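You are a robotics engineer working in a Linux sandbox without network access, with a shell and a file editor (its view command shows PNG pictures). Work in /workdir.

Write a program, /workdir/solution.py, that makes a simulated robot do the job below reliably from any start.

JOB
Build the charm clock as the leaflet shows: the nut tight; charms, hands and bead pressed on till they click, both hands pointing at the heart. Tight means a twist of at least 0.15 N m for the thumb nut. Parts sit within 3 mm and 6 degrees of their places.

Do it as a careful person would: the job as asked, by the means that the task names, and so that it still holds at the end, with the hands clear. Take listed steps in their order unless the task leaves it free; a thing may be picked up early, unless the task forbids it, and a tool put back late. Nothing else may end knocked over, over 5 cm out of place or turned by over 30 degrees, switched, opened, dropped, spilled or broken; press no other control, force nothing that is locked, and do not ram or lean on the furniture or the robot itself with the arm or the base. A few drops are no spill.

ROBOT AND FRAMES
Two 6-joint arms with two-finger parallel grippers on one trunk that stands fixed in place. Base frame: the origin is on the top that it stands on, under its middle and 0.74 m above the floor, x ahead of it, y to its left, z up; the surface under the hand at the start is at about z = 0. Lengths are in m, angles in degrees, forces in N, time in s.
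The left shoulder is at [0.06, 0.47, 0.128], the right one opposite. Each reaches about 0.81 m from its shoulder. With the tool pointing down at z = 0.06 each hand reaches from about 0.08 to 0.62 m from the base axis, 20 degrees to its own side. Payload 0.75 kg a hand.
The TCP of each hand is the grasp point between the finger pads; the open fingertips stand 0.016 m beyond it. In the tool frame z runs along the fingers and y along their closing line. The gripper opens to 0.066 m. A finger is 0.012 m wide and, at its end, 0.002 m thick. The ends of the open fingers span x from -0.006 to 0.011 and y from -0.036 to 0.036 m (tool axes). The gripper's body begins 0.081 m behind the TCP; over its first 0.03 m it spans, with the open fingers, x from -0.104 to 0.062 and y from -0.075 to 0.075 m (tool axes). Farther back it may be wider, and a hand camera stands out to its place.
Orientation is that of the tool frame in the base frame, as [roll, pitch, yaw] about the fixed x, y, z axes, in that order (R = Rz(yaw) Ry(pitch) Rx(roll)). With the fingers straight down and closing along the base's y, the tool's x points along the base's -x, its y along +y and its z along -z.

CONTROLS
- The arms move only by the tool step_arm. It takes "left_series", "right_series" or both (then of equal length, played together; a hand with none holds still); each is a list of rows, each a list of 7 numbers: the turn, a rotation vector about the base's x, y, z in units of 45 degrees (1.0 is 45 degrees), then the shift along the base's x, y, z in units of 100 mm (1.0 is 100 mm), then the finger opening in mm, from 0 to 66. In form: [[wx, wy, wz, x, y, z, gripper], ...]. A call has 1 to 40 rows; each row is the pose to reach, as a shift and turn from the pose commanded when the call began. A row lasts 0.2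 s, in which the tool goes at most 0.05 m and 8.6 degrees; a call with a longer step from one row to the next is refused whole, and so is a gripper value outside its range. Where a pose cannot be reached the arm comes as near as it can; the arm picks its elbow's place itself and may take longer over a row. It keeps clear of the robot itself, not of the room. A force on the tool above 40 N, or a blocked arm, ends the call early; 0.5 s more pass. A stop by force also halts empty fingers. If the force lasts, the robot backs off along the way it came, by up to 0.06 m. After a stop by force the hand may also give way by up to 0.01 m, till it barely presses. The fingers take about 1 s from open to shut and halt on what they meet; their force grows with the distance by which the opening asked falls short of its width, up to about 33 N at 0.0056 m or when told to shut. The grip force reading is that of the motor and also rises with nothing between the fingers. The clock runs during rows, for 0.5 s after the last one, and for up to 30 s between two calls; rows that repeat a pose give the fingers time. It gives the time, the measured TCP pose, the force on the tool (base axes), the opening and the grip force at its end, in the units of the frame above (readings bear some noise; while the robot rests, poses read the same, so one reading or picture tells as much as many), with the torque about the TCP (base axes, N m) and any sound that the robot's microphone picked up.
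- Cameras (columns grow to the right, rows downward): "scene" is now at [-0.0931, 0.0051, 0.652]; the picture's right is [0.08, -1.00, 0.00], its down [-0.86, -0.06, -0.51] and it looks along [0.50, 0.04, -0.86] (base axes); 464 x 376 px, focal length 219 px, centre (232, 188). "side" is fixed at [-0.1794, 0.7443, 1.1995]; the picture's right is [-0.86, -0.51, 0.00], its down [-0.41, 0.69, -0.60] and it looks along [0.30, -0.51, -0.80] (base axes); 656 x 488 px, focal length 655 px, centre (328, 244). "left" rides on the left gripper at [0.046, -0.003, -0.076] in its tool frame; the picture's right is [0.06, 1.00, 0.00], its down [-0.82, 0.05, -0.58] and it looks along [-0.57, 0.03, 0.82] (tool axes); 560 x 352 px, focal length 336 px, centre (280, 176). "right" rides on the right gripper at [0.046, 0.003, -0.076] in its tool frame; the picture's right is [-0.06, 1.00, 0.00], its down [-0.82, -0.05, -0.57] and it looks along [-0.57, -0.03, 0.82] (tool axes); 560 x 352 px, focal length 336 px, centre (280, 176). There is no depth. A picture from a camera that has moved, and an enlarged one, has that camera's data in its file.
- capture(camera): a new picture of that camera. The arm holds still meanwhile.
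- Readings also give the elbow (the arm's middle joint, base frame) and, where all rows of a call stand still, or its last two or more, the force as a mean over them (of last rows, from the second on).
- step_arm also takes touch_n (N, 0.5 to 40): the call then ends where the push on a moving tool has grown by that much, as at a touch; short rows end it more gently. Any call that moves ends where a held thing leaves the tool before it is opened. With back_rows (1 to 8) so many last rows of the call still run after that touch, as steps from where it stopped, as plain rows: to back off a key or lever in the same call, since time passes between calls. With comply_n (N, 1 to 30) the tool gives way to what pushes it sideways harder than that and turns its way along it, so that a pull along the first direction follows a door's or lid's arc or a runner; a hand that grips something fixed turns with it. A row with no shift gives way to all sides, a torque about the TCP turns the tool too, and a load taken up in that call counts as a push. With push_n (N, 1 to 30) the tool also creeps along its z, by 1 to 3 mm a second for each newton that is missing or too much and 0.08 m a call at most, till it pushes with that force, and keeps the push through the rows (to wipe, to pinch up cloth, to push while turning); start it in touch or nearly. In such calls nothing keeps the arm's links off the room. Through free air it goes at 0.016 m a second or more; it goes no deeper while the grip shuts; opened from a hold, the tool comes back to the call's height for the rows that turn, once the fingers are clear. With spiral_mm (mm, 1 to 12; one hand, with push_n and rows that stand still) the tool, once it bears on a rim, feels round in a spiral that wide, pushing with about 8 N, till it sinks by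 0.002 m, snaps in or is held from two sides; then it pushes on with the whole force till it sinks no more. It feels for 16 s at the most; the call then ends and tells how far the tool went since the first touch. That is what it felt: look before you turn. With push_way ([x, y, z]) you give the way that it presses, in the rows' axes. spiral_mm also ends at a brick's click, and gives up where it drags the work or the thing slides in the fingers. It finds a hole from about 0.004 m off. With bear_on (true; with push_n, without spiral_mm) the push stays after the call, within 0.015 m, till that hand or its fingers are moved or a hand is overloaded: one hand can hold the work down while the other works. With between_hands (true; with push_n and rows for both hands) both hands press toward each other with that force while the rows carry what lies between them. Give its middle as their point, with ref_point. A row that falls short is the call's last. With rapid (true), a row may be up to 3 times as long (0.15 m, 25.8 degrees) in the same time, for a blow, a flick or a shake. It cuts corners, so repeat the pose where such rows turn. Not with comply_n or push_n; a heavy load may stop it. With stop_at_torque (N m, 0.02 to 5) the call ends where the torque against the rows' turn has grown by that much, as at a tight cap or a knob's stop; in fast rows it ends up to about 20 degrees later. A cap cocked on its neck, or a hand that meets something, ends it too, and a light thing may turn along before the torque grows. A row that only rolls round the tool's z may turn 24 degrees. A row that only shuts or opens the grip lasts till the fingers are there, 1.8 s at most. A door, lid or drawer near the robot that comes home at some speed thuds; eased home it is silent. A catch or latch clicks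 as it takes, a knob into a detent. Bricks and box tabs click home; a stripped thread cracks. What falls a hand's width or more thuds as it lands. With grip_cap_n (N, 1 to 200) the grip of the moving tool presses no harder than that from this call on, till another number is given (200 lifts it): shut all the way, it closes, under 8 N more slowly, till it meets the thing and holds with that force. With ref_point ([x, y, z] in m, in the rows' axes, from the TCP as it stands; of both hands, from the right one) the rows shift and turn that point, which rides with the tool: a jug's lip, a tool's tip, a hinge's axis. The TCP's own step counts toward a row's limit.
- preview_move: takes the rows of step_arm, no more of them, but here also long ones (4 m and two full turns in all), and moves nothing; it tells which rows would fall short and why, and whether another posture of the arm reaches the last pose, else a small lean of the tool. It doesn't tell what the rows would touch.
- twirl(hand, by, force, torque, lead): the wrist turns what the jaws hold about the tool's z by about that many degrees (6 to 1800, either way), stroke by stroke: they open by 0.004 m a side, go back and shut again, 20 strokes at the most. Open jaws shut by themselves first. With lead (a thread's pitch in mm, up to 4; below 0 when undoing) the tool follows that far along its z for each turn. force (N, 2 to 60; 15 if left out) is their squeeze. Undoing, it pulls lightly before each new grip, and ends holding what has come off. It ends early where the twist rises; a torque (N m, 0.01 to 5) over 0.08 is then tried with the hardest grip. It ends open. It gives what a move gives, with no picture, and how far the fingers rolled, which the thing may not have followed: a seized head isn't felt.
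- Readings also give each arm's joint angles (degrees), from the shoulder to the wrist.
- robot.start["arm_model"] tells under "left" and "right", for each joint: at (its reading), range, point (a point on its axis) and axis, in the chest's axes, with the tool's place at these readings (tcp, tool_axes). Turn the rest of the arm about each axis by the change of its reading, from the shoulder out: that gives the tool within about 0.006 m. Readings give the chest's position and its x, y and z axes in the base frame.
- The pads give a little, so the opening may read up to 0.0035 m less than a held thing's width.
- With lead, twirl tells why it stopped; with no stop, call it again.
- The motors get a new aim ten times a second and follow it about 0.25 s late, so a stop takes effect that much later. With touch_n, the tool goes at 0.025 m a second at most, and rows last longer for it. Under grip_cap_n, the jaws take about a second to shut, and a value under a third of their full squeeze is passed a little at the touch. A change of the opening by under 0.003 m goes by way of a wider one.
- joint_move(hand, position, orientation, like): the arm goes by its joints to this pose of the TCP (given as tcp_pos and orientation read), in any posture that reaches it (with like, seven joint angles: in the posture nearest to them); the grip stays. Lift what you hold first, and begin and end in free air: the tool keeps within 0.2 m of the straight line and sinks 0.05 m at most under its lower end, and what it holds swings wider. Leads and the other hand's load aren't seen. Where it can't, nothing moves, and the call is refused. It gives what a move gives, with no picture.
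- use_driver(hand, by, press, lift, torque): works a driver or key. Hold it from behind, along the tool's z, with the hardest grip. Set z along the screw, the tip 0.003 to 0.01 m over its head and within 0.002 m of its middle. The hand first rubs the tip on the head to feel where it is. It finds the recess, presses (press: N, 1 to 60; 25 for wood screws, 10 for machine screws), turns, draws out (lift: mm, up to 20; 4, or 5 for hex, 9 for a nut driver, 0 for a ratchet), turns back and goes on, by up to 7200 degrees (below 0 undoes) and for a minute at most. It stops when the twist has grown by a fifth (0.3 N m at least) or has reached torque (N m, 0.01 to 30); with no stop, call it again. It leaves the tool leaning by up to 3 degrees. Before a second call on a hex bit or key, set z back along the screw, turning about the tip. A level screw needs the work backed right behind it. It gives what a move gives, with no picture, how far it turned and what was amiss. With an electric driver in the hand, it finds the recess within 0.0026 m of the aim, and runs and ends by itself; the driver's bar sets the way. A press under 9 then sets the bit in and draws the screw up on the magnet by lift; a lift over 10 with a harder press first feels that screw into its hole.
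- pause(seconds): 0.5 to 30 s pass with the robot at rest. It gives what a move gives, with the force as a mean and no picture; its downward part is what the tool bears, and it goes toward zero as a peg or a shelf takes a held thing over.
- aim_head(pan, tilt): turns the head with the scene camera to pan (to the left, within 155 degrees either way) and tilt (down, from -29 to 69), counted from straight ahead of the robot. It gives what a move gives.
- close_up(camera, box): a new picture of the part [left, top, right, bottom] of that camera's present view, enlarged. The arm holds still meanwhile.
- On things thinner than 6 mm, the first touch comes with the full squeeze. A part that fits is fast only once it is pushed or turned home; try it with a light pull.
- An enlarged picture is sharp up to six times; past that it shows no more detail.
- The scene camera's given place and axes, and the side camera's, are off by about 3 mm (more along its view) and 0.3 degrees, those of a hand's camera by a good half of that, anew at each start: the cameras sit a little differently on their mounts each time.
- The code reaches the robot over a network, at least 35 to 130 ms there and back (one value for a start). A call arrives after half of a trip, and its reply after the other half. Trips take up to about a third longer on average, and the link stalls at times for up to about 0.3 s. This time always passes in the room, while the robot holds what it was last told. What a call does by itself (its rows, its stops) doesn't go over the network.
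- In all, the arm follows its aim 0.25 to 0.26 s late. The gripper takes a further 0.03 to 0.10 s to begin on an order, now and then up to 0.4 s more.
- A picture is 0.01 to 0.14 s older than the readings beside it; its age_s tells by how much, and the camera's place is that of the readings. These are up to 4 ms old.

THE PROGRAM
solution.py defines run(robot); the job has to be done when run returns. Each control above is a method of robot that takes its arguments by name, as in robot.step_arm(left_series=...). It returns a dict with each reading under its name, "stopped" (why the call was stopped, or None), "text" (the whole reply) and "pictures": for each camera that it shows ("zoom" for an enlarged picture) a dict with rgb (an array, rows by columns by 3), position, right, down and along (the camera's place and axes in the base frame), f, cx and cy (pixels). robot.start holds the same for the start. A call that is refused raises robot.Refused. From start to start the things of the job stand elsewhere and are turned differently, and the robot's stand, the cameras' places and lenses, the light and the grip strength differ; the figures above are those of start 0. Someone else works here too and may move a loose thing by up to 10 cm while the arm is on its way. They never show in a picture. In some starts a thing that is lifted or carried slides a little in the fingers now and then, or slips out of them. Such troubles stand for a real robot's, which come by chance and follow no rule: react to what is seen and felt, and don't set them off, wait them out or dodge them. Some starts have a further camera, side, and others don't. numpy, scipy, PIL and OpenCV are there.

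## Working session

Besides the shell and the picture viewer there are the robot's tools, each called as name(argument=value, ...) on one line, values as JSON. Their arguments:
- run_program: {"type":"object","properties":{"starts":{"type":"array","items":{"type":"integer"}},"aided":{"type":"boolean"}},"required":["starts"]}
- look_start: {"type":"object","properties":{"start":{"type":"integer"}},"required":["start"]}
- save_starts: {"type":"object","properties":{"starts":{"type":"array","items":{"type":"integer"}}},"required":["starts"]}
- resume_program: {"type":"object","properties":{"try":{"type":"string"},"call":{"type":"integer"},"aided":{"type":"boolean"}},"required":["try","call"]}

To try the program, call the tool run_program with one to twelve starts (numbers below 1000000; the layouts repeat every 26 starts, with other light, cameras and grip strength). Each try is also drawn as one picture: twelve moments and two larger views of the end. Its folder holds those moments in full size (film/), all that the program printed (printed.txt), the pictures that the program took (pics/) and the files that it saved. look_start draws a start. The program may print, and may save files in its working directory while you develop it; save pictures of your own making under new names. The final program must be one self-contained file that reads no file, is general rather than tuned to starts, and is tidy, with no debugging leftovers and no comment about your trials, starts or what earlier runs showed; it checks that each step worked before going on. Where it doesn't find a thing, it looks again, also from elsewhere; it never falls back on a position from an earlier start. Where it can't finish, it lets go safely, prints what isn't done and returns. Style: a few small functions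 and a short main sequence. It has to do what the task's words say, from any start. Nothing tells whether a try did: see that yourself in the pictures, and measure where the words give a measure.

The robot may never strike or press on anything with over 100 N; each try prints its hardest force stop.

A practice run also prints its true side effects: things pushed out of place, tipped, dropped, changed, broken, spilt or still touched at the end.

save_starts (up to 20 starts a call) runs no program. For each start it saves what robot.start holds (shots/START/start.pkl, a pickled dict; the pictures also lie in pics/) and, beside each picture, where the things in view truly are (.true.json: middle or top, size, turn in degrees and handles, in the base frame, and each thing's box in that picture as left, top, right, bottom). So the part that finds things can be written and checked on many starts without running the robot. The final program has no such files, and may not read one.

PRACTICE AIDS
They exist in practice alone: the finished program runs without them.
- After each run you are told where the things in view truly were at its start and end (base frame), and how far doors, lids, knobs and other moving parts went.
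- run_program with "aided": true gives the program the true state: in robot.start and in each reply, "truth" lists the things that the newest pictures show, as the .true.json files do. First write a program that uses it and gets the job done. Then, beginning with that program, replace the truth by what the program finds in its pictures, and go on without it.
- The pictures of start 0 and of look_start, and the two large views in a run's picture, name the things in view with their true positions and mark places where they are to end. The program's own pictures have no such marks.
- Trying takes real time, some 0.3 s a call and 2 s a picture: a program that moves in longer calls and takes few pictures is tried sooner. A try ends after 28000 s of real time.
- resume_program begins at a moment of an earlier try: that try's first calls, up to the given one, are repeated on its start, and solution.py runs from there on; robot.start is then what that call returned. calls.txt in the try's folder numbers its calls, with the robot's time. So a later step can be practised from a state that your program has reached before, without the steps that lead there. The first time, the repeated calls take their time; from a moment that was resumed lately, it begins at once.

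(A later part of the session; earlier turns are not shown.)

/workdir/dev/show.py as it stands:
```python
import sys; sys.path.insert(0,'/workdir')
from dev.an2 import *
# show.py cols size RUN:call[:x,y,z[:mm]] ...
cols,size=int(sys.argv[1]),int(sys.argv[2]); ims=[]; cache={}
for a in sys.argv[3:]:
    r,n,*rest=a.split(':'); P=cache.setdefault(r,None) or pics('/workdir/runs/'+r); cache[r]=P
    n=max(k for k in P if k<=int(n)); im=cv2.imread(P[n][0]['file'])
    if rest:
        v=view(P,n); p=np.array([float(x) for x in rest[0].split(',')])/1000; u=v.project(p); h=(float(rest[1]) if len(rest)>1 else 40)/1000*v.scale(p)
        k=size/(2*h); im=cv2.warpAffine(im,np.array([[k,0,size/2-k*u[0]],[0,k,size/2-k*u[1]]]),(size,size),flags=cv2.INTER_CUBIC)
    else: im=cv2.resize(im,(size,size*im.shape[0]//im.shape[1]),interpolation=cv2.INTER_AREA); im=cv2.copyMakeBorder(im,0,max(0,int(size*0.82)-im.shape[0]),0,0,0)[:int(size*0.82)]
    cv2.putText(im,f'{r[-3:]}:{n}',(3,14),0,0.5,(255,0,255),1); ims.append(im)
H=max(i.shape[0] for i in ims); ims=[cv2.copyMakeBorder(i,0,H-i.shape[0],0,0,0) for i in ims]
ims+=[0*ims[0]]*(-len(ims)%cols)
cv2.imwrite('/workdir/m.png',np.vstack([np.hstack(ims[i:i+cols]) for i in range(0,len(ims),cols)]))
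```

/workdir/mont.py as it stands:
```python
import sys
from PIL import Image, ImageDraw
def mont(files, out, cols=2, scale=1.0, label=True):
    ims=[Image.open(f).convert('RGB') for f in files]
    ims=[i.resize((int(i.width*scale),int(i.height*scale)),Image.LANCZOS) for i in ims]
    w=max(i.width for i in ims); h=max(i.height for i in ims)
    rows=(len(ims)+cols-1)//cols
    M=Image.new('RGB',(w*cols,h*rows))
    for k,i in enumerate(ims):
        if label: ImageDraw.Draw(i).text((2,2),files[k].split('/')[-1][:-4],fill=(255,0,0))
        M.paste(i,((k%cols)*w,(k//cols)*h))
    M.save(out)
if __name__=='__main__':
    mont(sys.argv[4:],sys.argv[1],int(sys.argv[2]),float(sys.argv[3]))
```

```bash
cd /workdir && cat src/b_models.py | sed -n 1,116p; ls runs/053_start312/ov | tail -60 | tr '\n' ' '
```

```text
# ---------------------------------------------------------------- shapes of the parts

class Solid:
    """A body spanned by rings of points, anticlockwise and from the bottom up."""

    def __init__(self, colour, rings, convex=True, spacing=1.0):
        self.colour, self.rings, self.convex = colour, rings, convex
        self.middle = rings.mean((0, 1))
        ahead = np.roll(rings, -1, 1)
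        sides = np.cross(ahead[:-1] - rings[1:], ahead[1:] - rings[:-1])
        lid = np.cross(rings[:1], ahead[:1]).sum(1, keepdims=True) + 0 * rings[:1]
        faces = np.concatenate([-lid, sides, lid])
        faces /= norm(faces, axis=-1, keepdims=True)
        # The edges run round each ring and from ring to ring; each lies between two faces.
        start, end, one, other = (np.concatenate(pair).reshape(-1, 3) for pair in (
            (rings, rings[:-1]), (ahead, rings[1:]),
            (faces[:-1], faces[1:-1]), (faces[1:], np.roll(faces[1:-1], 1, 1))))
        counts = np.maximum(1, np.round(norm(end - start, axis=1) / (spacing * MM))).astype(int)
        edge = np.repeat(np.arange(len(counts)), counts)
        share = np.concatenate([(np.arange(n) + 0.5) / n for n in counts])[:, None]
        self.points = start[edge] + (end - start)[edge] * share
        self.along = ((end - start) / norm(end - start, axis=1, keepdims=True))[edge]
        self.faces = one[edge], other[edge]

    def rim(self, eye):
        """The points where the surface turns away from the eye, with their tangents and normals."""
        one, other = self.faces
        sight = eye - self.points
        keep = np.sum(one * sight, 1) * np.sum(other * sight, 1) < 0
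        return self.points[keep], self.along[keep], (one + other)[keep]

    def at(self, T):
        return Solid(self.colour, carry(T, self.rings), self.convex)


def prism(colour, shape, levels, convex=True, spacing=1.0):
    """A flat shape (mm) drawn upward through levels of (height in mm, scale)."""
    return Solid(colour, np.array([np.c_[shape * s, np.full(len(shape), z)] for z, s in levels]) * MM, convex, spacing)


def disc(radius, sides=32):
    return polar(radius, np.arange(sides) * 360 / sides)


def box(x0, x1, y0, y1):
    return np.array([[x0, y0], [x1, y0], [x1, y1], [x0, y1]], float)


def mirrored(half):
    """The shape whose upper half, from the +x axis round to the -x axis, is given."""
    half = np.array(half, float)
    return np.vstack([half, half[-2:0:-1] * [1, -1]])


def five_fold(angles, radii):
    """The shape with these radii from a tip (0 degrees) to the next valley (36); one tip points to three o'clock."""
    angles, radii = np.r_[angles, 72 - np.array(angles[-2:0:-1])], np.r_[radii, radii[-2:0:-1]]
    return np.vstack([polar(radii, angles + 72 * k - 90) for k in range(5)])


def clock_hand(colour, length, root, tip):
    blade = np.vstack([[5, -root], [length - tip, 0] + polar(tip, np.arange(-90, 91, 30)), [5, root]])
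    return [prism(colour, blade, [(0, 1), (2.3, 1)]), prism(colour, disc(8), [(0.3, 1), (9, 1)])]


def fingers(width):
    """The two finger wedges in the tool frame."""
    half = width / 2 / MM
    return [Solid("black", MM * np.array([
        np.c_[box(back, front, *sorted([side * (half + inner), side * (half + outer)])), np.full(4, z)]
        for back, front, inner, outer, z in ((-22.4, 20.4, 5.6, 27.1, -44), (-1.7, 8.3, 0, 1.7, 15.6))]))
        for side in (1, -1)]


PADS = level(3 * MM, 0, 12.6 * MM)


def knuckles(width):
    """The roots of the fingers, which fill the lower corners of a hand camera's view."""
    shapes = [box(-25, 25, *sorted([side * (width / 2 / MM + 14), side * 90])) for side in (1, -1)]
    return [prism("", shape, [(-50, 1), (-42, 1)], spacing=50) for shape in shapes]


def hour_place(hour, z):
    return level(*polar(74 * MM, -30 * hour), z)


# Each model has its origin at the bottom of its hole or axis, and its x toward twelve o'clock.
DOMED = [(0, 1), (8.8, 1), (10.1, 0.95), (12, 0.6)]
FLOWER = five_fold([0, 10, 20, 30, 36], [14.7, 14.35, 13.13, 10.88, 8.1])
STAR = five_fold([0, 12, 24, 36], [14.8, 11.1, 8.7, 8.0])
HEART = mirrored([[6.8, 0], [9.4, 2.1], [10.8, 4.4], [11.2, 6.6], [10.7, 9], [9.3, 11.1], [7.2, 12.5], [4.7, 13.1],
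                  [2.1, 12.5], [-0.7, 10.8], [-5, 6.1], [-9.2, 1.6], [-11.3, 0]])
PIN = prism("brass", disc(2.93, 12), [(-0.1, 1), (5, 1), (5.8, 0.73)], spacing=0.7)
PEGS = [PIN.at(hour_place(hour, 6 * MM)) for hour in range(12)]
SHELL = prism("teal", disc(99.85, 96), [(0.4, 1), (23.6, 1)], spacing=3)
SPINDLE = [prism("", disc(r, 12), [(low, 1), (high, 1)]) for r, low, high in ((4, 24, 49), (3, 49, 58), (2, 58, 74))]
MOVEMENT = prism("black", polar(37.9, [43, 47, 133, 137, 223, 227, 313, 317]), [(6.4, 1), (21.6, 1)], spacing=2)
NOTCH_PIN = prism("brass", disc(3.4, 12) + [95.1, 0], [(24, 1), (32, 1)], spacing=0.4)
LEAN = np.tan(np.radians(30))
LEAFLET = Solid("", np.array([np.c_[box(z * LEAN, z * LEAN + 0.004, -0.215, 0.215), np.full(4, z)]
                              for z in (0, 0.27)]), spacing=50)
MODELS = {
    "case": [SHELL, MOVEMENT, NOTCH_PIN, *SPINDLE],
    "dial": [prism("white", disc(100, 96), [(0, 1), (6, 1)], spacing=3), prism("", disc(18), [(6, 1), (16, 1)]), *PEGS],
    "nut": [prism("brass", disc(11.6), [(0, 1), (8, 1), (9, 0.94)])],
    "heart": [prism("red", HEART, DOMED, convex=False, spacing=0.8)],
    "star": [prism("yellow", STAR, DOMED, convex=False, spacing=0.8)],
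    "blue flower": [prism("blue", FLOWER, DOMED, convex=False, spacing=0.8)],
    "pink flower": [prism("pink", FLOWER, DOMED, convex=False, spacing=0.8)],
    "hour hand": clock_hand("black", 46, 2.7, 5.5),
    "minute hand": clock_hand("orange", 70, 3.0, 3.9),
    "bead": [prism("green", disc(8), [(0, 1), (9.4, 1), (12, 0.8)], spacing=0.7)],
}


0675.jpg 0679.jpg 0683.jpg 0688.jpg 0694.jpg 0699.jpg 0705.jpg 0710.jpg 0713.jpg 0716.jpg 0721.jpg 0731.jpg 0733.jpg 0736.jpg 0740.jpg 0743.jpg 0752.jpg 0755.jpg 0758.jpg 0763.jpg 0769.jpg 0773.jpg 0778.jpg 0789.jpg 0811.jpg 0813.jpg 0816.jpg 0817.jpg 0821.jpg 0823.jpg 0826.jpg 0831.jpg 0835.jpg 0845.jpg 0848.jpg 0851.jpg 0869.jpg 0870.jpg 0877.jpg 0878.jpg 0880.jpg 0883.jpg 0884.jpg 0888.jpg 0890.jpg 0894.jpg 0899.jpg 0903.jpg 0908.jpg 0914.jpg 0918.jpg 0929.jpg 0932.jpg 0935.jpg 0940.jpg 0945.jpg 0960.jpg 0963.jpg 0966.jpg 0970.jpg 
```

```bash
cd /workdir && for d in runs/04[5-9]_* runs/05*; do [ -f $d/out.txt ] || continue; s=$(awk '/STEP bead/{p=1} /STEP/&&!/bead/{p=0} p' $d/out.txt | grep -E "PICK|lowered to|SPIRAL|DONE|!! press|SET_DOWN" | sed -E 's/^\[[0-9|s]*\] *//; s/PICK bead (.).*heading ([-0-9]*) tilt ([-0-9]*).*/P\1(\3)/; s/lowered to (\[[^]]*\]).* F([-0-9]*)/L\1F\2/; s/SPIRAL (\w*).*/SP:\1/; s/SET_DOWN.*/SD/; s/DONE.*/OK/; s/!! press_fit the bead//; s/  +/ /g; s/\[ /[/g' | tr '\n' ' ' | cut -c1-260); echo "${d#runs/}: $s"; done
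```

```text
045_start133: 
045_start2: 
045_start5: 
046_start261: Pr(-10) L[-0.6 -1.0 1.4]F7 OK 
046_start267: Pr(-28) L[1.4 1.3 -2.1]F3 OK 
046_start271: Pr(-10) L[-0.1 -1.3 -4.8]F11 SP:snap OK 
046_start273: Pr(-10) L[0.3 -0.3 1.3]F8 OK 
046_start274: Pr(-10) L[0.1 -0.4 -3.9]F8 SP:None L[-0.7 -1.7 -3.5]F9 SP:None L[-0.4 -0.8 -3.4]F8 SP:None  did not click SD L[-1.7 -2.3 3.8]F8 Pr(-10) L[-1.0 -0.8 -3.8]F10 SP:None L[-0.3 -0.6 -1.0]F9 SP:None L[-0.4 -0.9 -1.4]F12 SP:None  did not click SD L[0.2 -0.3 4.6]F8 Pr
046_start275: Pr(0) L[-0.2 -0.6 -1.2]F4 OK 
046_start276: Pr(-10) L[0.5 -1.5 1.1]F8 OK 
046_start277: Pr(-10) L[0.7 -1.3 -2.7]F9 SP:None  has turned between the fingers SD L[-0.9 -0.9 -7.9]F5 Pr(-10) L[-1.2 0.5 1.1]F1 OK 
046_start278: Pl(-28) L[-0.6 1.3 -3.3]F8 SP:snap OK 
046_start279: Pr(-10) L[-0.3 -0.3 -4.4]F8 SP:snap OK 
046_start281: Pr(-10) L[0.1 -2.4 -4.1]F12 SP:snap OK 
046_start284: Pr(-20) L[0.1 -2.0 -4.1]F10 SP:None  has turned between the fingers SD L[-0.8 -1.3 0.7]F5 Pr(-20) L[-1.9 -0.6 1.4]F3 OK 
047_start271: Pr(-10)  is not where it was Pr(-10) L[-0.4 -2.4 -4.4]F12 SP:snap OK 
047_start274: Pr(-10) L[0.7 -1.9 -4.7]F11 SP:snap OK 
047_start277: Pr(-10) L[-0.6 -0.6 -3.7]F12 SP:snap OK 
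047_start278: Pl(-28) L[0.3 1.5 -3.8]F8 SP:snap OK 
047_start279: Pr(-10) L[0.7 -0.9 -0.7]F2 OK 
047_start284: Pr(-20) L[-1.2 -0.7 0.9]F5 OK 
047_start286: Pr(-10) L[-0.7 -0.1 0.4]F9 OK 
047_start288: Pr(-10) L[0.5 -0.6 -3.7]F8 SP:snap OK 
047_start289: Pr(-10) L[0.1 -0.7 -0.1]F9 OK 
047_start290: Pr(-10) L[-0.4 -0.2 0.1]F11 OK 
047_start291: Pr(-10) L[0.6 -0.1 0.0]F9 OK 
047_start292: Pr(-10) L[-0.2 -1.4 -4.7]F11 SP:snap OK 
048_start312: Pr(-10) L[0.5 -0.7 0.6]F7 OK 
048_start314: Pr(-10) L[-0.1 -0.7 -3.5]F11 SP:None L[-1.8 -1.0 1.5]F7 OK 
048_start315: Pr(0) L[0.1 -0.6 -0.7]F3 OK 
048_start316: Pr(-10) L[0.5 -0.6 -0.4]F12 OK 
048_start317: Pr(-10) L[1.7 -0.5 -0.2]F8 OK 
048_start318: 
048_start320: Pr(-20) L[-0.6 -1.2 -2.9]F8 SP:snap OK 
048_start321: Pr(-10) L[-0.3 -0.2 0.6]F5 OK 
048_start322: Pr(-10) L[-0.6 0.3 -3.3]F8 SP:snap OK 
048_start324: Pr(-10) L[-0.7 -0.8 0.1]F6 OK 
048_start332: Pr(-10) L[0.1 -1.5 -3.3]F7 SP:snap OK 
048_start334: Pr(-10) L[0.3 -0.6 0.5]F10 OK 
049_start318: 
050_start312: Pr(-10) L[0.5 -1.4 0.1]F9 OK 
050_start315: Pr(-10) L[-0.2 -1.2 -3.4]F9 SP:snap OK 
050_start320: Pr(-20) L[-1.4 -0.4 -0.4]F4 OK 
050_start321: Pr(-10) L[-1.7 -2.5 -3.9]F10 SP:snap OK 
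051_start312: Pr(-10) L[-0.3 -0.3 0.2]F7 OK 
051_start320: 
051_start321: Pr(-10) L[0.2 -0.6 0.8]F6 OK 
051_start324: Pr(-10) L[-0.5 -0.9 0.2]F9 OK 
051_start332: Pr(-10) L[0.1 -1.7 -3.7]F7 SP:snap OK 
051_start334: Pr(-10) L[0.1 -0.6 0.5]F4 OK 
052_start312: Pr(-10) L[-0.2 -0.7 -4.3]F10 SP:None L[0.4 3.1 0.5]F14 !! press_fit another part popped off SD L[0.1 0.1 -0.0]F11 
052_start320: Pr(-28) L[-0.5 -1.5 1.7]F9 SP:None L[1.9 2.3 2.0]F15 !! press_fit another part popped off SD L[-1.4 -0.8 1.6]F7 
052_start321: Pr(-10) L[-1.0 -0.7 0.1]F5 OK 
052_start324: Pr(-10) L[0.1 -0.7 0.7]F6 OK 
052_start332: Pr(-10) L[-0.2 0.2 0.6]F6 OK 
052_start334: Pr(0) L[-0.6 -0.0 -0.1]F16 SP:None L[-0.8 0.1 0.6]F20 !! press_fit another part popped off SD L[-0.8 0.2 -8.1]F5 Pr(-10) L[-1.5 -0.1 -3.6]F12 SP:snap OK 
053_start312: Pr(-10) L[-1.2 -1.2 -3.9]F8 SP:None L[-5.6 7.9 6.0]F3 L[-0.2 0.3 5.5]F11 SP:None L[0.3 5.9 10.3]F1 L[-0.1 0.0 3.4]F9 SP:None L[-3.2 8.4 17.3]F1  did not click SD L[0.2 0.3 1.5]F12 Pr(-10) L[0.5 -1.6 -3.8]F11 SP:None L[-3.2 -6.3 -0.3]F14  has turned between the
053_start320: Pr(-28) L[-1.9 -0.7 -3.8]F8 SP:None L[-0.8 -2.2 0.8]F15 L[-0.6 -1.5 -2.8]F8 SP:snap OK 
053_start321: Pr(-10) L[-0.7 -0.1 0.7]F10 OK 
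053_start334: 
```

```bash
cd /workdir && python3 mont.py m.png 3 0.55 runs/053_start312/ov/{0721,0731,0736,0851,0966,0970}.jpg
```

```text
(no output)
```

View /workdir/m.png

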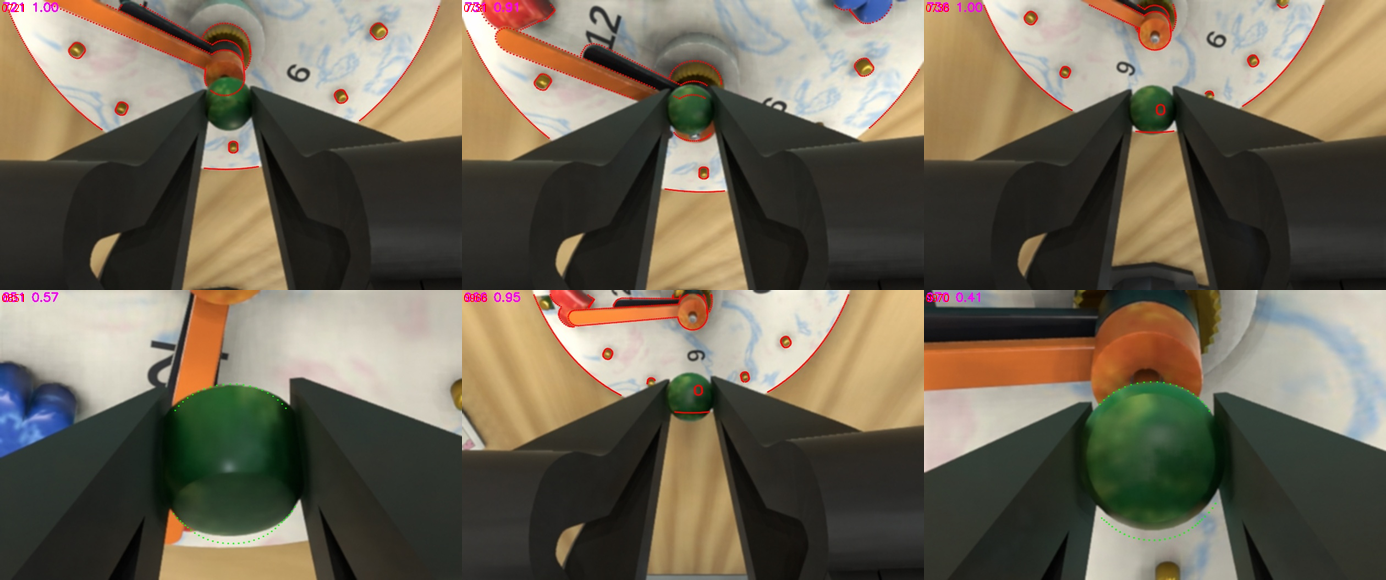

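```bash
cd /workdir && cat runs/053_start334/printed.txt | uniq -c; awk '/STEP heart/{exit} 1' runs/053_start334/out.txt | cut -c1-150 | grep -v -E "^\[[0-9|s]*\]    ([lr] cmd|twirl)| clock \[| match| sight" | head -70
```

```text
      1 nut: the nut is not between the fingers
      1 pink flower at 2: another part popped off
      1 pink flower at 2: the pink flower slipped out
      1 hour hand: the hour hand has turned between the fingers
      2 hour hand: the hour hand did not click
      1 hour hand: the hour hand has turned between the fingers
      6 hour hand: the hour hand did not click
      1 Not done: hour hand, minute hand, bead
[3|4s] mount right [-2.9  1.1  1.5] share 0.99
[4|4s] mount left [-0.3  1.4  3.5] share 1.00
[4|4s] TAKE_STOCK clicks 0 done 0
[8|6s] find_clock [320.5 -54.2   3.0] y4.4 t0.0 leaflet [ 510.0 -190.0    0.0] y4.0 t0.0
[9|6s] STEP dial real 13s
[13|6s] PICK dial left cost 2.2 at [288.1 367.6   4.9] y-44.3 t0.9 heading -119 tilt -10 spin 0
[34|34s]  lower from [  0.2   0.6 -16.1] [ 0.4  0.3 -0.2]
[40|40s]  lowered to [-0.6  0.6 -5.4] [1.1 1.0 0.1] F12
[42|41s]  release roll -8.3
[47|46s] pin_shows True [321.1 -54.2  30.7] y-1.7 t2.6
[47|46s] DONE dial
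[47|46s] STEP nut real 64s
[56|46s] survey {'nut': [[362, 215]], 'heart': [[274, -436]], 'star': [[227, -273]], 'blue flower': [[137, -146], [458, -417]], 'pink flower': [[146, 
[58|46s] PICK nut left cost 6.3 at [362.3 214.9   0.0] y3.8 t0.0 heading -41 tilt -10 spin 345
[71|76s]  held nut [ 3.0 -0.1 18.4] d [-0.3 -0.1 -0.0] [-0.1  0.2  0.0] share 1.00 
[74|78s]  held nut [ 3.0 -0.1 18.3] d [ 0.0  0.0 -0.0] [ 0.0 -0.0 -0.0] share 1.00 
[74|78s]  follow [316.5 -65.2   1.8] y-4.3 t0.0 d [ 0.4  0.4 -0.0] share 0.96
[74|78s]  lower from [  0.8   0.2 -37.9] [-0.3 -0.1  0.1]
[88|90s]  lowered to [-1.6  0.1 -1.1] [ 0.6  0.1 -0.5] F11
[90|92s]  release roll 0.4
[106|116s] stroke twist 0.00
[113|125s] !! fasten_nut the nut is not between the fingers
[113|125s] TAKE_STOCK clicks 0 done 1
[114|126s]  release roll 162.5
[119|134s] find_clock [318.7 -55.3   0.0] y-2.3 t0.0 leaflet [ 510.0 -190.0    0.0] y4.0 t0.0
[120|134s] INPLACE? nut
[120|134s] STEP nut real 158s
[137|154s] stroke twist 0.15
[153|167s] stroke twist 0.23
[168|179s] stroke twist 0.32
[169|180s] DONE nut
[169|180s] TAKE_STOCK clicks 0 done 2
[173|187s] find_clock [316.7 -58.5   0.0] y-6.1 t0.0 leaflet [ 510.0 -190.0    0.0] y4.0 t0.0
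```

```bash
cd /workdir && awk '/STEP hour/{p=1} p' runs/053_start334/out.txt | grep -E "PICK|lowered to|SPIRAL|DONE|!! press|SET_DOWN|PULL|EXPECT|UNHEARD" | cut -c1-110 | head -40
```

```text
[602|588s] PICK hour hand right cost 4.3 at [156.9  44.7   0.0] y111.4 t0.0 heading -249 tilt 0 spin 0
[614|605s] !! press_fit the hour hand has turned between the fingers
[614|605s] SET_DOWN hour hand [150.0 -25.0   0.0] y60.0 t0.0
[626|619s]  lowered to [ 0.3 -0.1  0.3] [-0.8 -2.2  0.4] F8
[648|656s] PICK hour hand right cost 4.7 at [150.1 -23.4   0.3] y59.7 t0.0 heading 80 tilt 0 spin 0
[669|681s]  lowered to [ -0.5  -0.2 -18.9] [-0.4  0.3  0.2] F11
[670|689s] SPIRAL None  it sank and bears again, or is held from two sides; the com
[673|691s]  lowered to [-1.9  4.8  0.5] [-0.5  0.4  0.2] F15
[677|693s] PULL hour hand loose [0.92, 0.35, 0.35, 0.34]
[697|710s]  lowered to [-2.2  0.7  0.6] [-1.6  1.5  0.7] F12
[698|725s] SPIRAL None 
[700|726s]  lowered to [4.3 9.8 1.0] [-3.5  1.9 -0.6] F15
[705|730s] PULL hour hand loose [0.24, 0.19, 0.2, 0.19]
[719|743s]  lowered to [ -0.4  -0.9 -18.9] [-0.8 -0.2  0.3] F12
[720|749s] SPIRAL None  it sank and bears again, or is held from two sides; the com
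[723|752s]  lowered to [-0.2  4.1  0.9] [-1.1  0.1  0.6] F17
[728|755s] PULL hour hand loose [0.93, 0.15, 0.15, 0.17]
[728|755s] !! press_fit the hour hand did not click
[739|760s] SET_DOWN hour hand [150.0 -25.0   0.0] y60.0 t0.0
[748|779s]  lowered to [ 0.0 -1.4  1.7] [-0.9 -0.3 -0.1] F11
[759|796s] PICK hour hand right cost 4.7 at [145.2 -23.9   0.1] y59.8 t0.0 heading 40 tilt 0 spin 0
[781|821s]  lowered to [  0.3  -0.6 -17.6] [-1.3  0.6  0.1] F7
[782|838s] SPIRAL None 
[784|839s]  lowered to [  0.9  -0.1 -16.7] [-2.1  1.1  0.5] F15
[795|848s]  lowered to [ -0.0  -0.9 -16.9] [-0.8  0.3 -0.3] F12
[796|863s] SPIRAL None  it sank and bears again, or is held from two sides; the com
[799|865s]  lowered to [-3.1  0.4  2.3] [-1.1  1.1  0.5] F16
[804|868s] PULL hour hand loose [0.9, 0.18, 0.19, 0.17]
[817|880s]  lowered to [ -0.6  -0.3 -16.5] [-1.7  0.8 -0.1] F9
[818|890s] SPIRAL None 
[820|892s]  lowered to [ -1.8  10.4 -16.3] [-2.8  1.2 -0.4] F16
[820|892s] !! press_fit the hour hand did not click
[832|897s] SET_DOWN hour hand [150.0 -25.0   0.0] y90.0 t0.0
[842|916s]  lowered to [-0.1 -0.4  2.2] [-0.4  0.4 -0.2] F8
[853|933s] PICK hour hand right cost 4.3 at [144.4 -25.2  -0.0] y88.8 t0.0 heading 89 tilt 0 spin 0
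[873|957s]  lowered to [ -0.3  -1.0 -18.7] [-0.6  0.2 -0.0] F10
[874|974s] SPIRAL None  it sank and bears again, or is held from two sides; the com
[877|977s]  lowered to [-4.0 -0.5 -3.4] [-1.7  0.6 -0.5] F16
[882|980s] PULL hour hand loose [0.92, 0.07, 0.07, 0.07]
[894|990s]  lowered to [ -0.0  -0.3 -18.2] [-1.9  1.2  0.7] F12
```

```bash
cd /workdir && sed -n 1,75p runs/053_start334/out.txt | cut -c1-140 | awk '/STEP nut/{exit} 1'; ls runs/053_start334/ov | head -16 | tr '\n' ' '; grep -h "pin_shows" runs/0{46,47,48,49,50,51,52,53}_*/out.txt | sed -E 's/.*pin_shows (\w+) \[ *[-0-9.]+ +[-0-9.]+ +([-0-9.]+)\].* t(.*)/\1 \2 \3;/' | tr '\n' ' '
```

```text
[1|1s]    r cmd[   1.6 -141.5  -14.7]1° got[   2.1 -142.6  -15.8] z278.9 F[2.6 0.3 1.5] Tz-0.02 w66.1 
[2|4s]    l cmd[ 41.2 469.7  56.5]1° got[ 39.6 471.9  59.5] z283.0 F[-0.3  0.0 -1.8] Tz0.03 w65.9 
[3|4s] mount right [-2.9  1.1  1.5] share 0.99
[4|4s] mount left [-0.3  1.4  3.5] share 1.00
[4|4s] TAKE_STOCK clicks 0 done 0
[8|6s] find_clock [320.5 -54.2   3.0] y4.4 t0.0 leaflet [ 510.0 -190.0    0.0] y4.0 t0.0
[9|6s] STEP dial real 13s
[13|6s] PICK dial left cost 2.2 at [288.1 367.6   4.9] y-44.3 t0.9 heading -119 tilt -10 spin 0
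[14|17s]    l cmd[ -37.3  -99.9 -217.8]120° got[ -36.2 -100.4 -213.3] z71.2 F[0.8 0.8 1.0] Tz-0.06 w50.2 
[15|17s]  sight dial [290.9 366.7  -1.9] y-47.7 t2.2 d [ 2.8 -0.8 -6.8] share 0.97
[16|18s]    l cmd[ -2.0  -5.7 -25.4]5° got[ -2.3  -5.9 -23.9] z45.8 F[ 0.0 -0.5  0.9] Tz-0.01 w50.2 
[17|19s]    l cmd[ 0.3  0.2 -3.8]0° got[ 0.0  0.5 -4.0] z41.8 F[-0.4 -0.9  1.4] Tz0.01 w50.2 
[18|19s]  sight dial [290.9 364.6  -0.6] y-48.0 t2.1 d [ 0.0 -2.2  1.3] share 0.97
[19|20s]    l cmd[ -0.0  -1.7 -13.3]0° got[ -0.0  -0.7 -12.1] z28.5 F[ 0.0 -0.3  1.3] Tz-0.01 w50.2 
[20|21s]    l cmd[ 0.0 -1.0 -3.4]0° got[ 0.0 -0.5 -4.4] z24.1 F[0.9 0.2 2.1] Tz-0.03 w50.2 
[21|21s]  sight dial [289.7 364.2  -0.2] y-47.9 t2.3 d [-1.3 -0.3  0.4] share 0.96
[22|22s]    l cmd[0.0 0.0 0.0]0° got[-0.4  0.4  0.4] z23.5 F[0.9 0.9 5.9] Tz-0.01 w35.8 
[23|28s]    l cmd[  31.1 -417.9  101.8]52° got[  30.5 -418.2   94.3] z117.8 F[ 0.9 -0.6  0.0] Tz-0.04 w35.8 
[24|28s]  sight dial [319.2 -43.6 100.4] y5.9 t3.0 d [-0.6 10.4  5.9] share 0.98
[25|29s]    l cmd[  0.1 -10.4 -13.7]3° got[  0.5  -9.1 -14.1] z103.7 F[-1.4  1.7 -0.6] Tz-0.01 w35.8 
[26|30s]    l cmd[-0.4 -1.3 -2.3]0° got[-0.1  0.2 -4.4] z99.3 F[-2.3  5.0 -2.4] Tz0.02 w35.8 
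[27|31s]    l cmd[-0.3 -1.5  0.0]1° got[-1.1 -1.3 -1.0] z98.3 F[-2.5  5.9 -2.5] Tz0.01 w35.8 
[28|31s]  sight dial [319.7 -54.2  80.7] y4.8 t0.4 d [ 0.1 -0.4 -0.2] share 0.97
[29|31s]  sight dial [319.7 -54.3  80.7] y4.8 t0.3 d [ 0.0 -0.1  0.0] share 0.99
[30|31s]  sight dial [319.7 -54.3  80.8] y4.8 t0.3 d [-0.0 -0.0  0.1] share 0.99
[31|33s]    l cmd[  0.7   0.2 -34.8]0° got[  0.0   0.3 -37.2] z61.1 F[ 1.8 -3.2 -0.9] Tz0.07 w35.8 
[32|34s]    l cmd[ 0.7 -0.1 -2.6]0° got[ 0.0 -0.2 -0.7] z60.4 F[-0.3  0.2 -0.2] Tz0.00 w35.8 
[33|34s]    l cmd[ 0.7  0.1 -1.9]0° got[ 0.4 -0.4  0.1] z60.5 F[-0.8  2.7 -0.7] Tz0.03 w35.8 
[34|34s]  sight dial [320.4 -54.9  43.0] y4.6 t0.5 d [ 0.1 -0.1  0.1] share 0.97
[34|34s]  lower from [  0.2   0.6 -16.1] [ 0.4  0.3 -0.2]
[35|36s]    l cmd[ 0.1  0.3 -3.5]0° got[ 0.9 -0.5 -0.8] z59.7 F[0.1 1.0 0.6] Tz0.01 w35.0 
[36|36s]    l cmd[-0.4  0.6 -3.5]0° got[ 0.0  0.0 -3.2] z56.5 F[-0.2  0.2  0.4] Tz0.04 w34.8 
[37|37s]    l cmd[-0.4  0.6 -3.5]0° got[-0.2  0.0 -3.2] z53.3 F[-0.2 -0.6  3.4] Tz0.09 w34.8 
[38|38s]    l cmd[-0.3  0.6 -3.5]0° got[ 0.8  0.3 -2.6] z50.7 F[ 0.5 -2.8  7.6] Tz0.18 w34.9 
[39|39s]    l cmd[ 0.0  0.0 -3.5]0° got[-0.5  0.1 -0.5] z50.2 F[-0.8 -0.5  9.7] Tz0.20 w34.9 
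[40|40s]    l cmd[ 0.0  0.0 -3.5]0° got[-0.2  0.1 -0.4] z49.8 F[-1.5  1.3 12.1] Tz0.25 w34.9 
[40|40s]  lowered to [-0.6  0.6 -5.4] [1.1 1.0 0.1] F12
[41|40s]    l cmd[0.0 0.0 9.5]0° got[-0.6  0.6  0.8] z50.6 F[-2.9  4.5 -0.7] Tz-0.02 w34.9 
[42|41s]    l cmd[0.0 0.0 0.0]0° got[-0.1  0.1  0.0] z50.6 F[-2.2  4.3 -1.2] Tz-0.01 w41.7 
[42|41s]  release roll -8.3
[43|43s]    l cmd[ 0.0  0.0 40.0]0° got[-0.6  1.0 25.3] z75.9 F[-0.8  0.8 -1.4] Tz-0.02 w41.7 
[44|46s]    l cmd[ 11.0 533.0 204.1]74° got[ 14.2 529.4 218.1] z294.0 F[ 0.8 -0.5 -2.3] Tz0.05 w41.7 
[47|46s] pin_shows True [321.1 -54.2  30.7] y-1.7 t2.6
[47|46s] DONE dial
0003.jpg 0004.jpg 0008.jpg 0011.jpg 0015.jpg 0018.jpg 0021.jpg 0024.jpg 0028.jpg 0029.jpg 0030.jpg 0034.jpg 0046.jpg 0054.jpg 0055.jpg 0056.jpg True 27.1 0.2; True 30.1 0.2; True 25.3 0.2; True 25.1 0.2; True 25.7 0.2; True 25.2 0.2; True 18.7 0.2; True 26.5 0.0; True 23.3 0.2; True 29.9 0.7; True 25.8 0.1; True 28.3 0.2; True 25.2 0.2; True 25.7 0.2; True 26.7 0.0; True 23.3 0.2; True 29.9 0.7; True 28.3 0.2; True 25.7 0.2; True 27.8 0.2; True 19.4 0.5; True 24.0 0.2; True 24.0 0.3; True 24.9 0.3; True 23.0 0.3; True 21.2 0.2; True 22.9 0.1; True 20.4 0.2; True 25.4 0.2; True 25.0 0.3; True 25.2 0.0; True 27.3 0.1; True 27.4 0.3; True 22.1 0.3; True 26.6 0.0; True 26.2 0.2; True 23.0 0.3; True 22.9 0.1; True 25.3 0.0; True 27.2 0.1; True 23.0 0.3; True 25.1 0.1; True 27.1 0.1; True 22.1 0.3; True 26.7 0.0; True 26.2 0.2; True 23.0 0.3; True 25.3 0.1; True 27.3 0.1; True 22.0 0.3; True 26.6 0.0; True 26.2 0.2; True 22.9 0.3; True 25.3 0.0; True 27.2 0.1; True 30.7 2.6; 
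```

```bash
cd /workdir && cat src/d_finding.py
```

```text
# ---------------------------------------------------------------- finding the parts

# For each kind: its colour, radius and height (mm), and the turn after which it looks the same.
LOOKS = {
    "case": ("teal", 100, 24, 360), "dial": ("white", 100, 16, 360), "nut": ("brass", 12, 9, 0),
    "heart": ("red", 12, 12, 360), "star": ("yellow", 11, 12, 72),
    "blue flower": ("blue", 14, 12, 72), "pink flower": ("pink", 14, 12, 72),
    "hour hand": ("black", 8, 9, 360), "minute hand": ("orange", 8, 9, 360), "bead": ("green", 8, 12, 0),
}
HUES = {"red": (-10, 14), "orange": (12, 34), "brass": (30, 60), "yellow": (42, 75),
        "green": (80, 150), "blue": (200, 250), "pink": (-65, -9)}

# The sides, as bearings in a part's own frame, on which it stands on edge; and its pitch where it lies on its head.
VALLEYS, ALL_ROUND, BLADE_EDGES = range(18, 360, 72), range(0, 360, 30), (86.5, 273.5)
EDGES = {"nut": ALL_ROUND, "bead": ALL_ROUND, "heart": (0, 135, 225), "star": VALLEYS, "blue flower": VALLEYS,
         "pink flower": VALLEYS, "hour hand": BLADE_EDGES, "minute hand": BLADE_EDGES}
ON_HEAD = {**dict.fromkeys(EDGES, 180), "hour hand": 171.7, "minute hand": 174.5}
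NUT_OVER = pose(turn([0, 180, 0]), 9 * MM * UP)  # The nut looks the same either way up.


def lowest(kind, T):
    points = np.vstack([carry(T, solid.rings).reshape(-1, 3) for solid in MODELS[kind]])
    return points[points[:, 2] < points[:, 2].min() + 0.01 * MM].mean(0)


def middle(kind, T):
    return carry(T, LOOKS[kind][2] * MM / 2 * UP)


def lying(kind, place, pitch, edge):
    """The pose of a part on a level place, pitched from upright over that edge."""
    T = pose(turn([0, pitch, 0]) @ turn([0, 0, -edge]))
    return place @ nudged(T, -np.r_[middle(kind, T)[:2], lowest(kind, T)[2]])


def place_of(kind, T):
    """The level place under a part."""
    return level(*middle(kind, T)[:2], lowest(kind, T)[2], yaw_of(T))


def contrast(view, colour, inside, outside):
    """How clearly each inner point has more of the colour than its outer one; 0 where that isn't seen."""
    inside, outside = view.project(inside), view.project(outside)
    image, flat = view.likeness(colour), (-1, inside.shape[-2], 2)
    fall = sample(image, inside.reshape(flat)) - sample(image, outside.reshape(flat))
    return np.tanh(np.maximum(fall.reshape(inside.shape[:-1]), -0.3)) * view.shows(inside) * view.shows(outside)


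def round_patches(view, kind, z, most):
    """The places at height z where a patch of that kind's colour and size stands out."""
    colour, radius, height, _ = LOOKS[kind]
    pixels = np.stack(np.meshgrid(*(np.arange(0, n, 3) for n in view.size)), -1)
    middles = view.on_level(pixels, z + height * MM / 2)
    inner, outer = max(0.55 * radius, radius - 14), radius + 4 + 0.4 * min(height, radius)
    score = np.mean([contrast(view, colour, middles + way * inner, middles + way * outer)
                     for way in np.c_[disc(MM, 12), np.zeros(12)]], 0)
    score = cv2.GaussianBlur(score, (0, 0), 1) * (view.hidden()[::3, ::3] == 0)
    score *= np.all(np.abs(middles[..., :2] - [0.3, 0]) < [0.38, 0.7], -1)
    peaks = (score == cv2.dilate(score, np.ones((9, 9)))) & (score > 0.3)
    return [level(x, y, z) for x, y, _ in middles[peaks][np.argsort(-score[peaks])][:most]]


def resemblance(view, kind, T, strict=True):
    """How well the model at T covers a patch of its own colour, from 0 to 1; if strict, also of its own hue."""
    colour, inside, around = LOOKS[kind][0], *np.zeros((2, *view.size[::-1]), np.uint8)
    for solid in MODELS[kind]:
        paint(inside, view, solid, T, 1)
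        paint(around, view, solid, T, 1, grow=int(7 * MM * view.scale(T[:3, 3])) + 1)
    seen = (around > 0) & (view.hidden() == 0)
    values, rgb, inside = view.likeness(colour)[seen], view.rgb[seen], inside[seen] > 0
    if min(inside.sum(), (~inside).sum()) < 20:
        return 0.0
    high, low = np.percentile(values[inside], 65), np.median(values[~inside])
    patch = values > (high + low) / 2
    if high < low + 0.3 or not np.any(patch & inside):
        return 0.0
    hue, strength, _ = cv2.cvtColor(np.median(rgb[patch & inside], 0)[None, None], cv2.COLOR_RGB2HSV)[0, 0]
    first, last = HUES.get(colour, (0, 360))
    if strict and ((hue - first) % 360 > last - first or (strength < 0.15 if colour in HUES else strength > 0.35)):
        return 0.0
    return np.sum(patch & inside) / np.sum(patch | inside)


def refit(view, kind, T, spin=20):
    """The pose near T that suits the picture, and its score."""
    T, share = fit(view, MODELS[kind], T, 0.002, [0.02, 0.02, 0.004, 1, 1, spin])
    return T, np.sqrt(share) * resemblance(view, kind, T)


def hole_darkness(view, kind, T):
    """How much darker than the rest the middle is of that face of the part which is turned to the camera."""
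    face = LOOKS[kind][2] * (carry(inv(T), view.pose[:3, 3])[2] > 0)
    ring = carry(T, np.c_[disc(7.5 if kind == "nut" else 5.5, 12), np.full(12, face)] * MM)
    hole, rest = sample(view.rgb, view.project([0.2 * ring + 0.8 * ring.mean(0), ring])).max(-1)
    return 1 - hole.mean() / np.percentile(rest, 35)


def identify(view, kind, place, reach=0.005, pitch=0, edge=0):
    """Tries that kind's model on a level place, turned every way. Gives the best pose and its score."""
    solids, period = MODELS[kind], 360 if pitch == 90 else LOOKS[kind][3]
    yaws = np.arange(0, max(period, 1), 2 if "hand" in kind else 18 if period == 72 else 30)
    stance = lying(kind, np.eye(4), pitch, edge)
    poses = [place @ level(0, 0, 0, yaw) @ stance for yaw in yaws]
    if "hand" in kind:
        blades = np.array([carry(T, np.linspace([14, 0, 2], [42, 0, 2], 8) * MM) for T in poses])
        aside = np.array([np.cross(UP, T[:3, 0]) * 9 * MM for T in poses])[:, None]
        clear = np.minimum(*(contrast(view, solids[0].colour, blades, blades + way * aside) for way in (1, -1)))
        poses = [poses[clear.sum(1).argmax()]]
    return refit(view, kind, best_of(slide(view, solids, T, reach) for T in poses)[0])


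def judge(view, kind, place, T):
    """Tries the stance of T on that place. Gives the pose and a score for its outline and for the hole in its foot."""
    T = nudged(T, gap(place, place_of(kind, T))[0])
    T, score = refit(view, kind, slide(view, MODELS[kind], T, 0.008)[0], 4)
    eye = carry(inv(T), view.pose[:3, 3])
    misfit = abs(np.clip(3 * hole_darkness(view, kind, T), 0, 1) - (eye[2] < 0 or kind == "nut"))
    return T, score - ("hand" not in kind) * misfit * min(abs(eye[2]) / norm(eye), 0.5) / 2


def how_it_lies(kind, *sightings):
    """The pose and score of a part that may lie on its foot, head or edge, from views with its place in each."""
    stances = [(0, 0)] if kind == "nut" else [(0, 0), (ON_HEAD[kind], 0)]
    stances += [(90, edge) for edge in EDGES[kind] if edge <= LOOKS[kind][3]]
    guesses = [identify(view, kind, place, 0.008, *stance)[0] for view, place in sightings for stance in stances]
    guesses += [nudged(T, degrees=180 * UP) for T in guesses if 45 < tilt_of(T) < 135 and "hand" not in kind]
    found = [[judge(view, kind, place, T) for view, place in sightings] for T in guesses]
    return best_of(max(found, key=lambda fits: sum(score for _, score in fits)))


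def recognise(view, kind, place, tumbled):
    """The exact place of a part and its score; only one that may have tumbled is tried in every stance."""
    T, score = identify(view, kind, place)
    score *= kind != "nut" or hole_darkness(view, kind, T) > 0.15
    if tumbled and score < 0.66:
        T, score = how_it_lies(kind, (view, place))
    return level(*middle(kind, T)[:2], place[2, 3], yaw_of(T)), score


def spot(view, kind, z, tumbled):
    """The small parts of that kind that lie at height z in the picture, with their scores."""
    found = [recognise(view, kind, place, tumbled) for place in round_patches(view, kind, z, 7)
             if "hand" in kind or resemblance(view, kind, place)]
    return [(place, score) for place, score in found if score > 0.4]


def find_clutter(views):
    """The places on the table that are not seen to be bare: where an edge shows, or that no picture covers."""
    places = np.stack(np.meshgrid(np.arange(-0.1, 0.8, 0.003), np.arange(-0.8, 0.8, 0.003), 0), -1)[:, :, 0]
    bare = np.zeros(places.shape[:2], bool)
    for view in views:
        edges = cv2.morphologyEx(np.log(view.rgb + 0.05), cv2.MORPH_GRADIENT, np.ones((3, 3))).max(-1)
        pixels = view.project(places)
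        bare |= view.shows(pixels) & (sample(cv2.dilate(edges, np.ones((5, 5))), pixels) < 0.3)
    return KDTree(places[~bare][:, :2])


def find_case(view, T):
    """The case near T, turned by its square movement and its pin."""
    slack = [0.02, 0.02, 0.004, 0.2, 0.2, 5]
    T = fit(view, [SHELL], slide(view, [SHELL], T, 0.02)[0], 0.005, slack)[0]
    T, _ = best_of(slide(view, [MOVEMENT], nudged(T, degrees=a * UP), 0.002) for a in range(0, 90, 4))
    T = fit(view, [SHELL, MOVEMENT], T, 0.003, slack)[0]
    pin, *sides = (np.array([np.c_[np.full((4, 2), polar(95 * MM, quarter + a)), np.arange(25, 33, 2) * MM]
                             for quarter in (0, 90, 180, 270)]) for a in (0, 4, -4))
    evidence = sum(contrast(view, "brass", carry(T, pin), carry(T, side)).sum(1) for side in sides)
    return fit(view, MODELS["case"], T @ level(0, 0, 0, 90 * evidence.argmax()), 0.002, slack)


def find_dial(view, T, fitted=()):
    """The dial near T, turned by its pegs, its notch, its figures and the parts fitted to it."""
    plate, marks, slack = MODELS["dial"][:1], [*PEGS, *fitted], [0.02, 0.02, 0.01, 6, 6, 5]
    T = fit(view, plate, slide(view, plate, T, 0.02)[0], 0.012, slack)[0]
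    T, _ = best_of(slide(view, marks, T @ level(0, 0, 0, a), 0.003) for a in range(0, 360 if fitted else 30, 3))
    T, share = fit(view, [*MODELS["dial"], *fitted], T, 0.004, slack)

    def darkness(hour, x, y):
        points = np.stack(np.meshgrid(np.linspace(*x, 12), np.linspace(*y, 12), 6), -1)[:, :, 0] * MM
        return -sample(view.likeness("white"), view.project(carry(T @ level(0, 0, 0, -30 * hour), points))).mean()

    def evidence(h):
        return (darkness(h, (92, 97), (-3, 3)) - darkness(h, (84, 88), (-3, 3))
                + 3 * darkness(h, (38, 50), (-9, 9)) + sum(darkness(h + k, (38, 50), (-4, 4)) for k in (3, 6, 9)))

    return T @ level(0, 0, 0, 0 if fitted else -30 * max(range(12), key=evidence)), share


def agreement(view, solids, T):
    """The share of the solids' outline that lies on edges. It is middling where little of them is in view."""
    offsets, clear, spread = edge_misses(view, solids, T, 0.0003)[:, 6:9].T
    return (np.sum((clear > 0.3) & (np.abs(offsets) < 2.5 * spread)) + 5) / (len(clear) + 10)


def match_clock(view, model, near, reach):
    """The clock within reach of where it was. Only its marks, the things off its middle, tell how it is turned."""
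    marks = [solid for solid in model if norm(solid.middle[:2]) > 0.02]
    pivot, found = level(*view.on_level(view.centre, 0.03)[:2]), []

    def starts():
        for a in (0, -5, 5):
            yield slide(view, model, pivot @ level(0, 0, 0, a) @ inv(pivot) @ near, reach)[0]
        centred = max(found, key=lambda f: f[2])[0]
        centred = nudged(centred, degrees=wrap(yaw_of(near) - yaw_of(centred)) * UP)
        yield from best_few((slide(view, marks, centred @ level(0, 0, 0, a), 0.003) for a in range(-12, 13, 3)), 3)

    for T in starts():
        T = fit(view, model, T, 0.002 + reach / 6, [0.01, 0.01, 0.005, 100 * reach, 100 * reach, 3])[0]
        T, share = fit(view, model, T, 0.002, [0.003, 0.003, 0.003, 1, 1, 1.5])
        found.append((T, min(share, 0.2 + agreement(view, marks, T)), share))
        if found[-1][1] > 0.88:
            break
    return max(found, key=lambda f: f[1] - abs(wrap(yaw_of(f[0]) - yaw_of(near))) / 200)[:2]


def find_leaflet(view):
    """The middle of the leaflet's foot, with x toward its back; None if there is none."""
    y, z = np.linspace(-0.2, 0.2, 15), np.linspace(0.01, 0.1, 5)
    inside, outside = (np.vstack([np.c_[0 * y + x, y, 0 * y + foot], *(np.c_[z * LEAN, 0 * z + s, z] for s in (w, -w))])
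                       for x, foot, w in ((0.003, 0.005, 0.204), (-0.008, 0, 0.222)))
    places = np.stack(np.meshgrid(np.arange(0.3, 0.75, 0.005), np.arange(-0.35, 0.35, 0.01), 0), -1).reshape(-1, 1, 3)
    best = (None, 0.3)
    for yaw in np.arange(-30, 31, 2):
        R = turn([0, 0, yaw]).T
        score = contrast(view, "white", places + inside @ R, places + outside @ R).mean(1)
        best = best_of([best, (level(*places[score.argmax(), 0], yaw), score.max())])
    return best[0]
```

```bash
cd /workdir && for d in runs/0{48,51,52,53}_start334; do grep -E "find_clock|pin_shows" $d/out.txt | head -2 | cut -c1-80;  awk '/lower from/{exit} 1' $d/out.txt | grep "sight dial" | tail -1;  awk '/release/{exit} 1' $d/out.txt | grep -E "lowered|PICK"; done; python3 dev/show.py 3 460 053_start334:8:320,-54,24:115 053_start334:34:320,-54,40:115 053_start334:46:320,-54,24:115 053_start334:8:415,-50,24:25 053_start334:34:415,-50,40:25 053_start334:47:415,-54,30:25
```

```text
[8|6s] find_clock [320.5 -54.1   2.9] y4.4 t0.0 leaflet [ 510.0 -190.0    0.0] y
[51|47s] pin_shows True [320.5 -53.8  26.2] y4.7 t0.2
[38|35s]  sight dial [320.4 -54.0  40.3] y4.8 t0.1 d [-0.1  0.1 -0.4] share 0.97
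[13|6s] PICK dial left cost 2.2 at [288.1 367.7   4.8] y-44.3 t0.8 heading -119 tilt -10 spin 0
[44|40s]  lowered to [-0.5  0.5  0.7] [ 0.0  0.1 -0.3] F11
[8|6s] find_clock [320.5 -54.1   2.9] y4.4 t0.0 leaflet [ 510.0 -190.0    0.0] y
[59|54s] pin_shows True [320.7 -53.5  26.2] y4.1 t0.2
[46|42s]  sight dial [320.9 -56.2  52.2] y4.5 t0.1 d [0.0 0.2 0.0] share 0.97
[13|6s] PICK dial left cost 2.2 at [288.1 367.6   4.9] y-44.3 t0.8 heading -119 tilt -10 spin 0
[52|47s]  lowered to [-0.6  0.4  0.8] [-1.2 -0.3 -0.1] F14
[8|6s] find_clock [320.5 -54.1   2.9] y4.4 t0.0 leaflet [ 510.0 -190.0    0.0] y
[46|45s] pin_shows True [319.8 -53.3  26.2] y3.1 t0.2
[32|32s]  sight dial [320.0 -54.2  42.9] y4.5 t0.1 d [-0.2 -0.5  0.2] share 0.97
[13|6s] PICK dial left cost 2.2 at [288.2 367.6   4.8] y-44.3 t0.8 heading -119 tilt -10 spin 0
[39|38s]  lowered to [-0.1  1.0  0.4] [ 0.6  0.2 -0.3] F14
[8|6s] find_clock [320.5 -54.2   3.0] y4.4 t0.0 leaflet [ 510.0 -190.0    0.0] y
[47|46s] pin_shows True [321.1 -54.2  30.7] y-1.7 t2.6
[34|34s]  sight dial [320.4 -54.9  43.0] y4.6 t0.5 d [ 0.1 -0.1  0.1] share 0.97
[13|6s] PICK dial left cost 2.2 at [288.1 367.6   4.9] y-44.3 t0.9 heading -119 tilt -10 spin 0
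[40|40s]  lowered to [-0.6  0.6 -5.4] [1.1 1.0 0.1] F12
```

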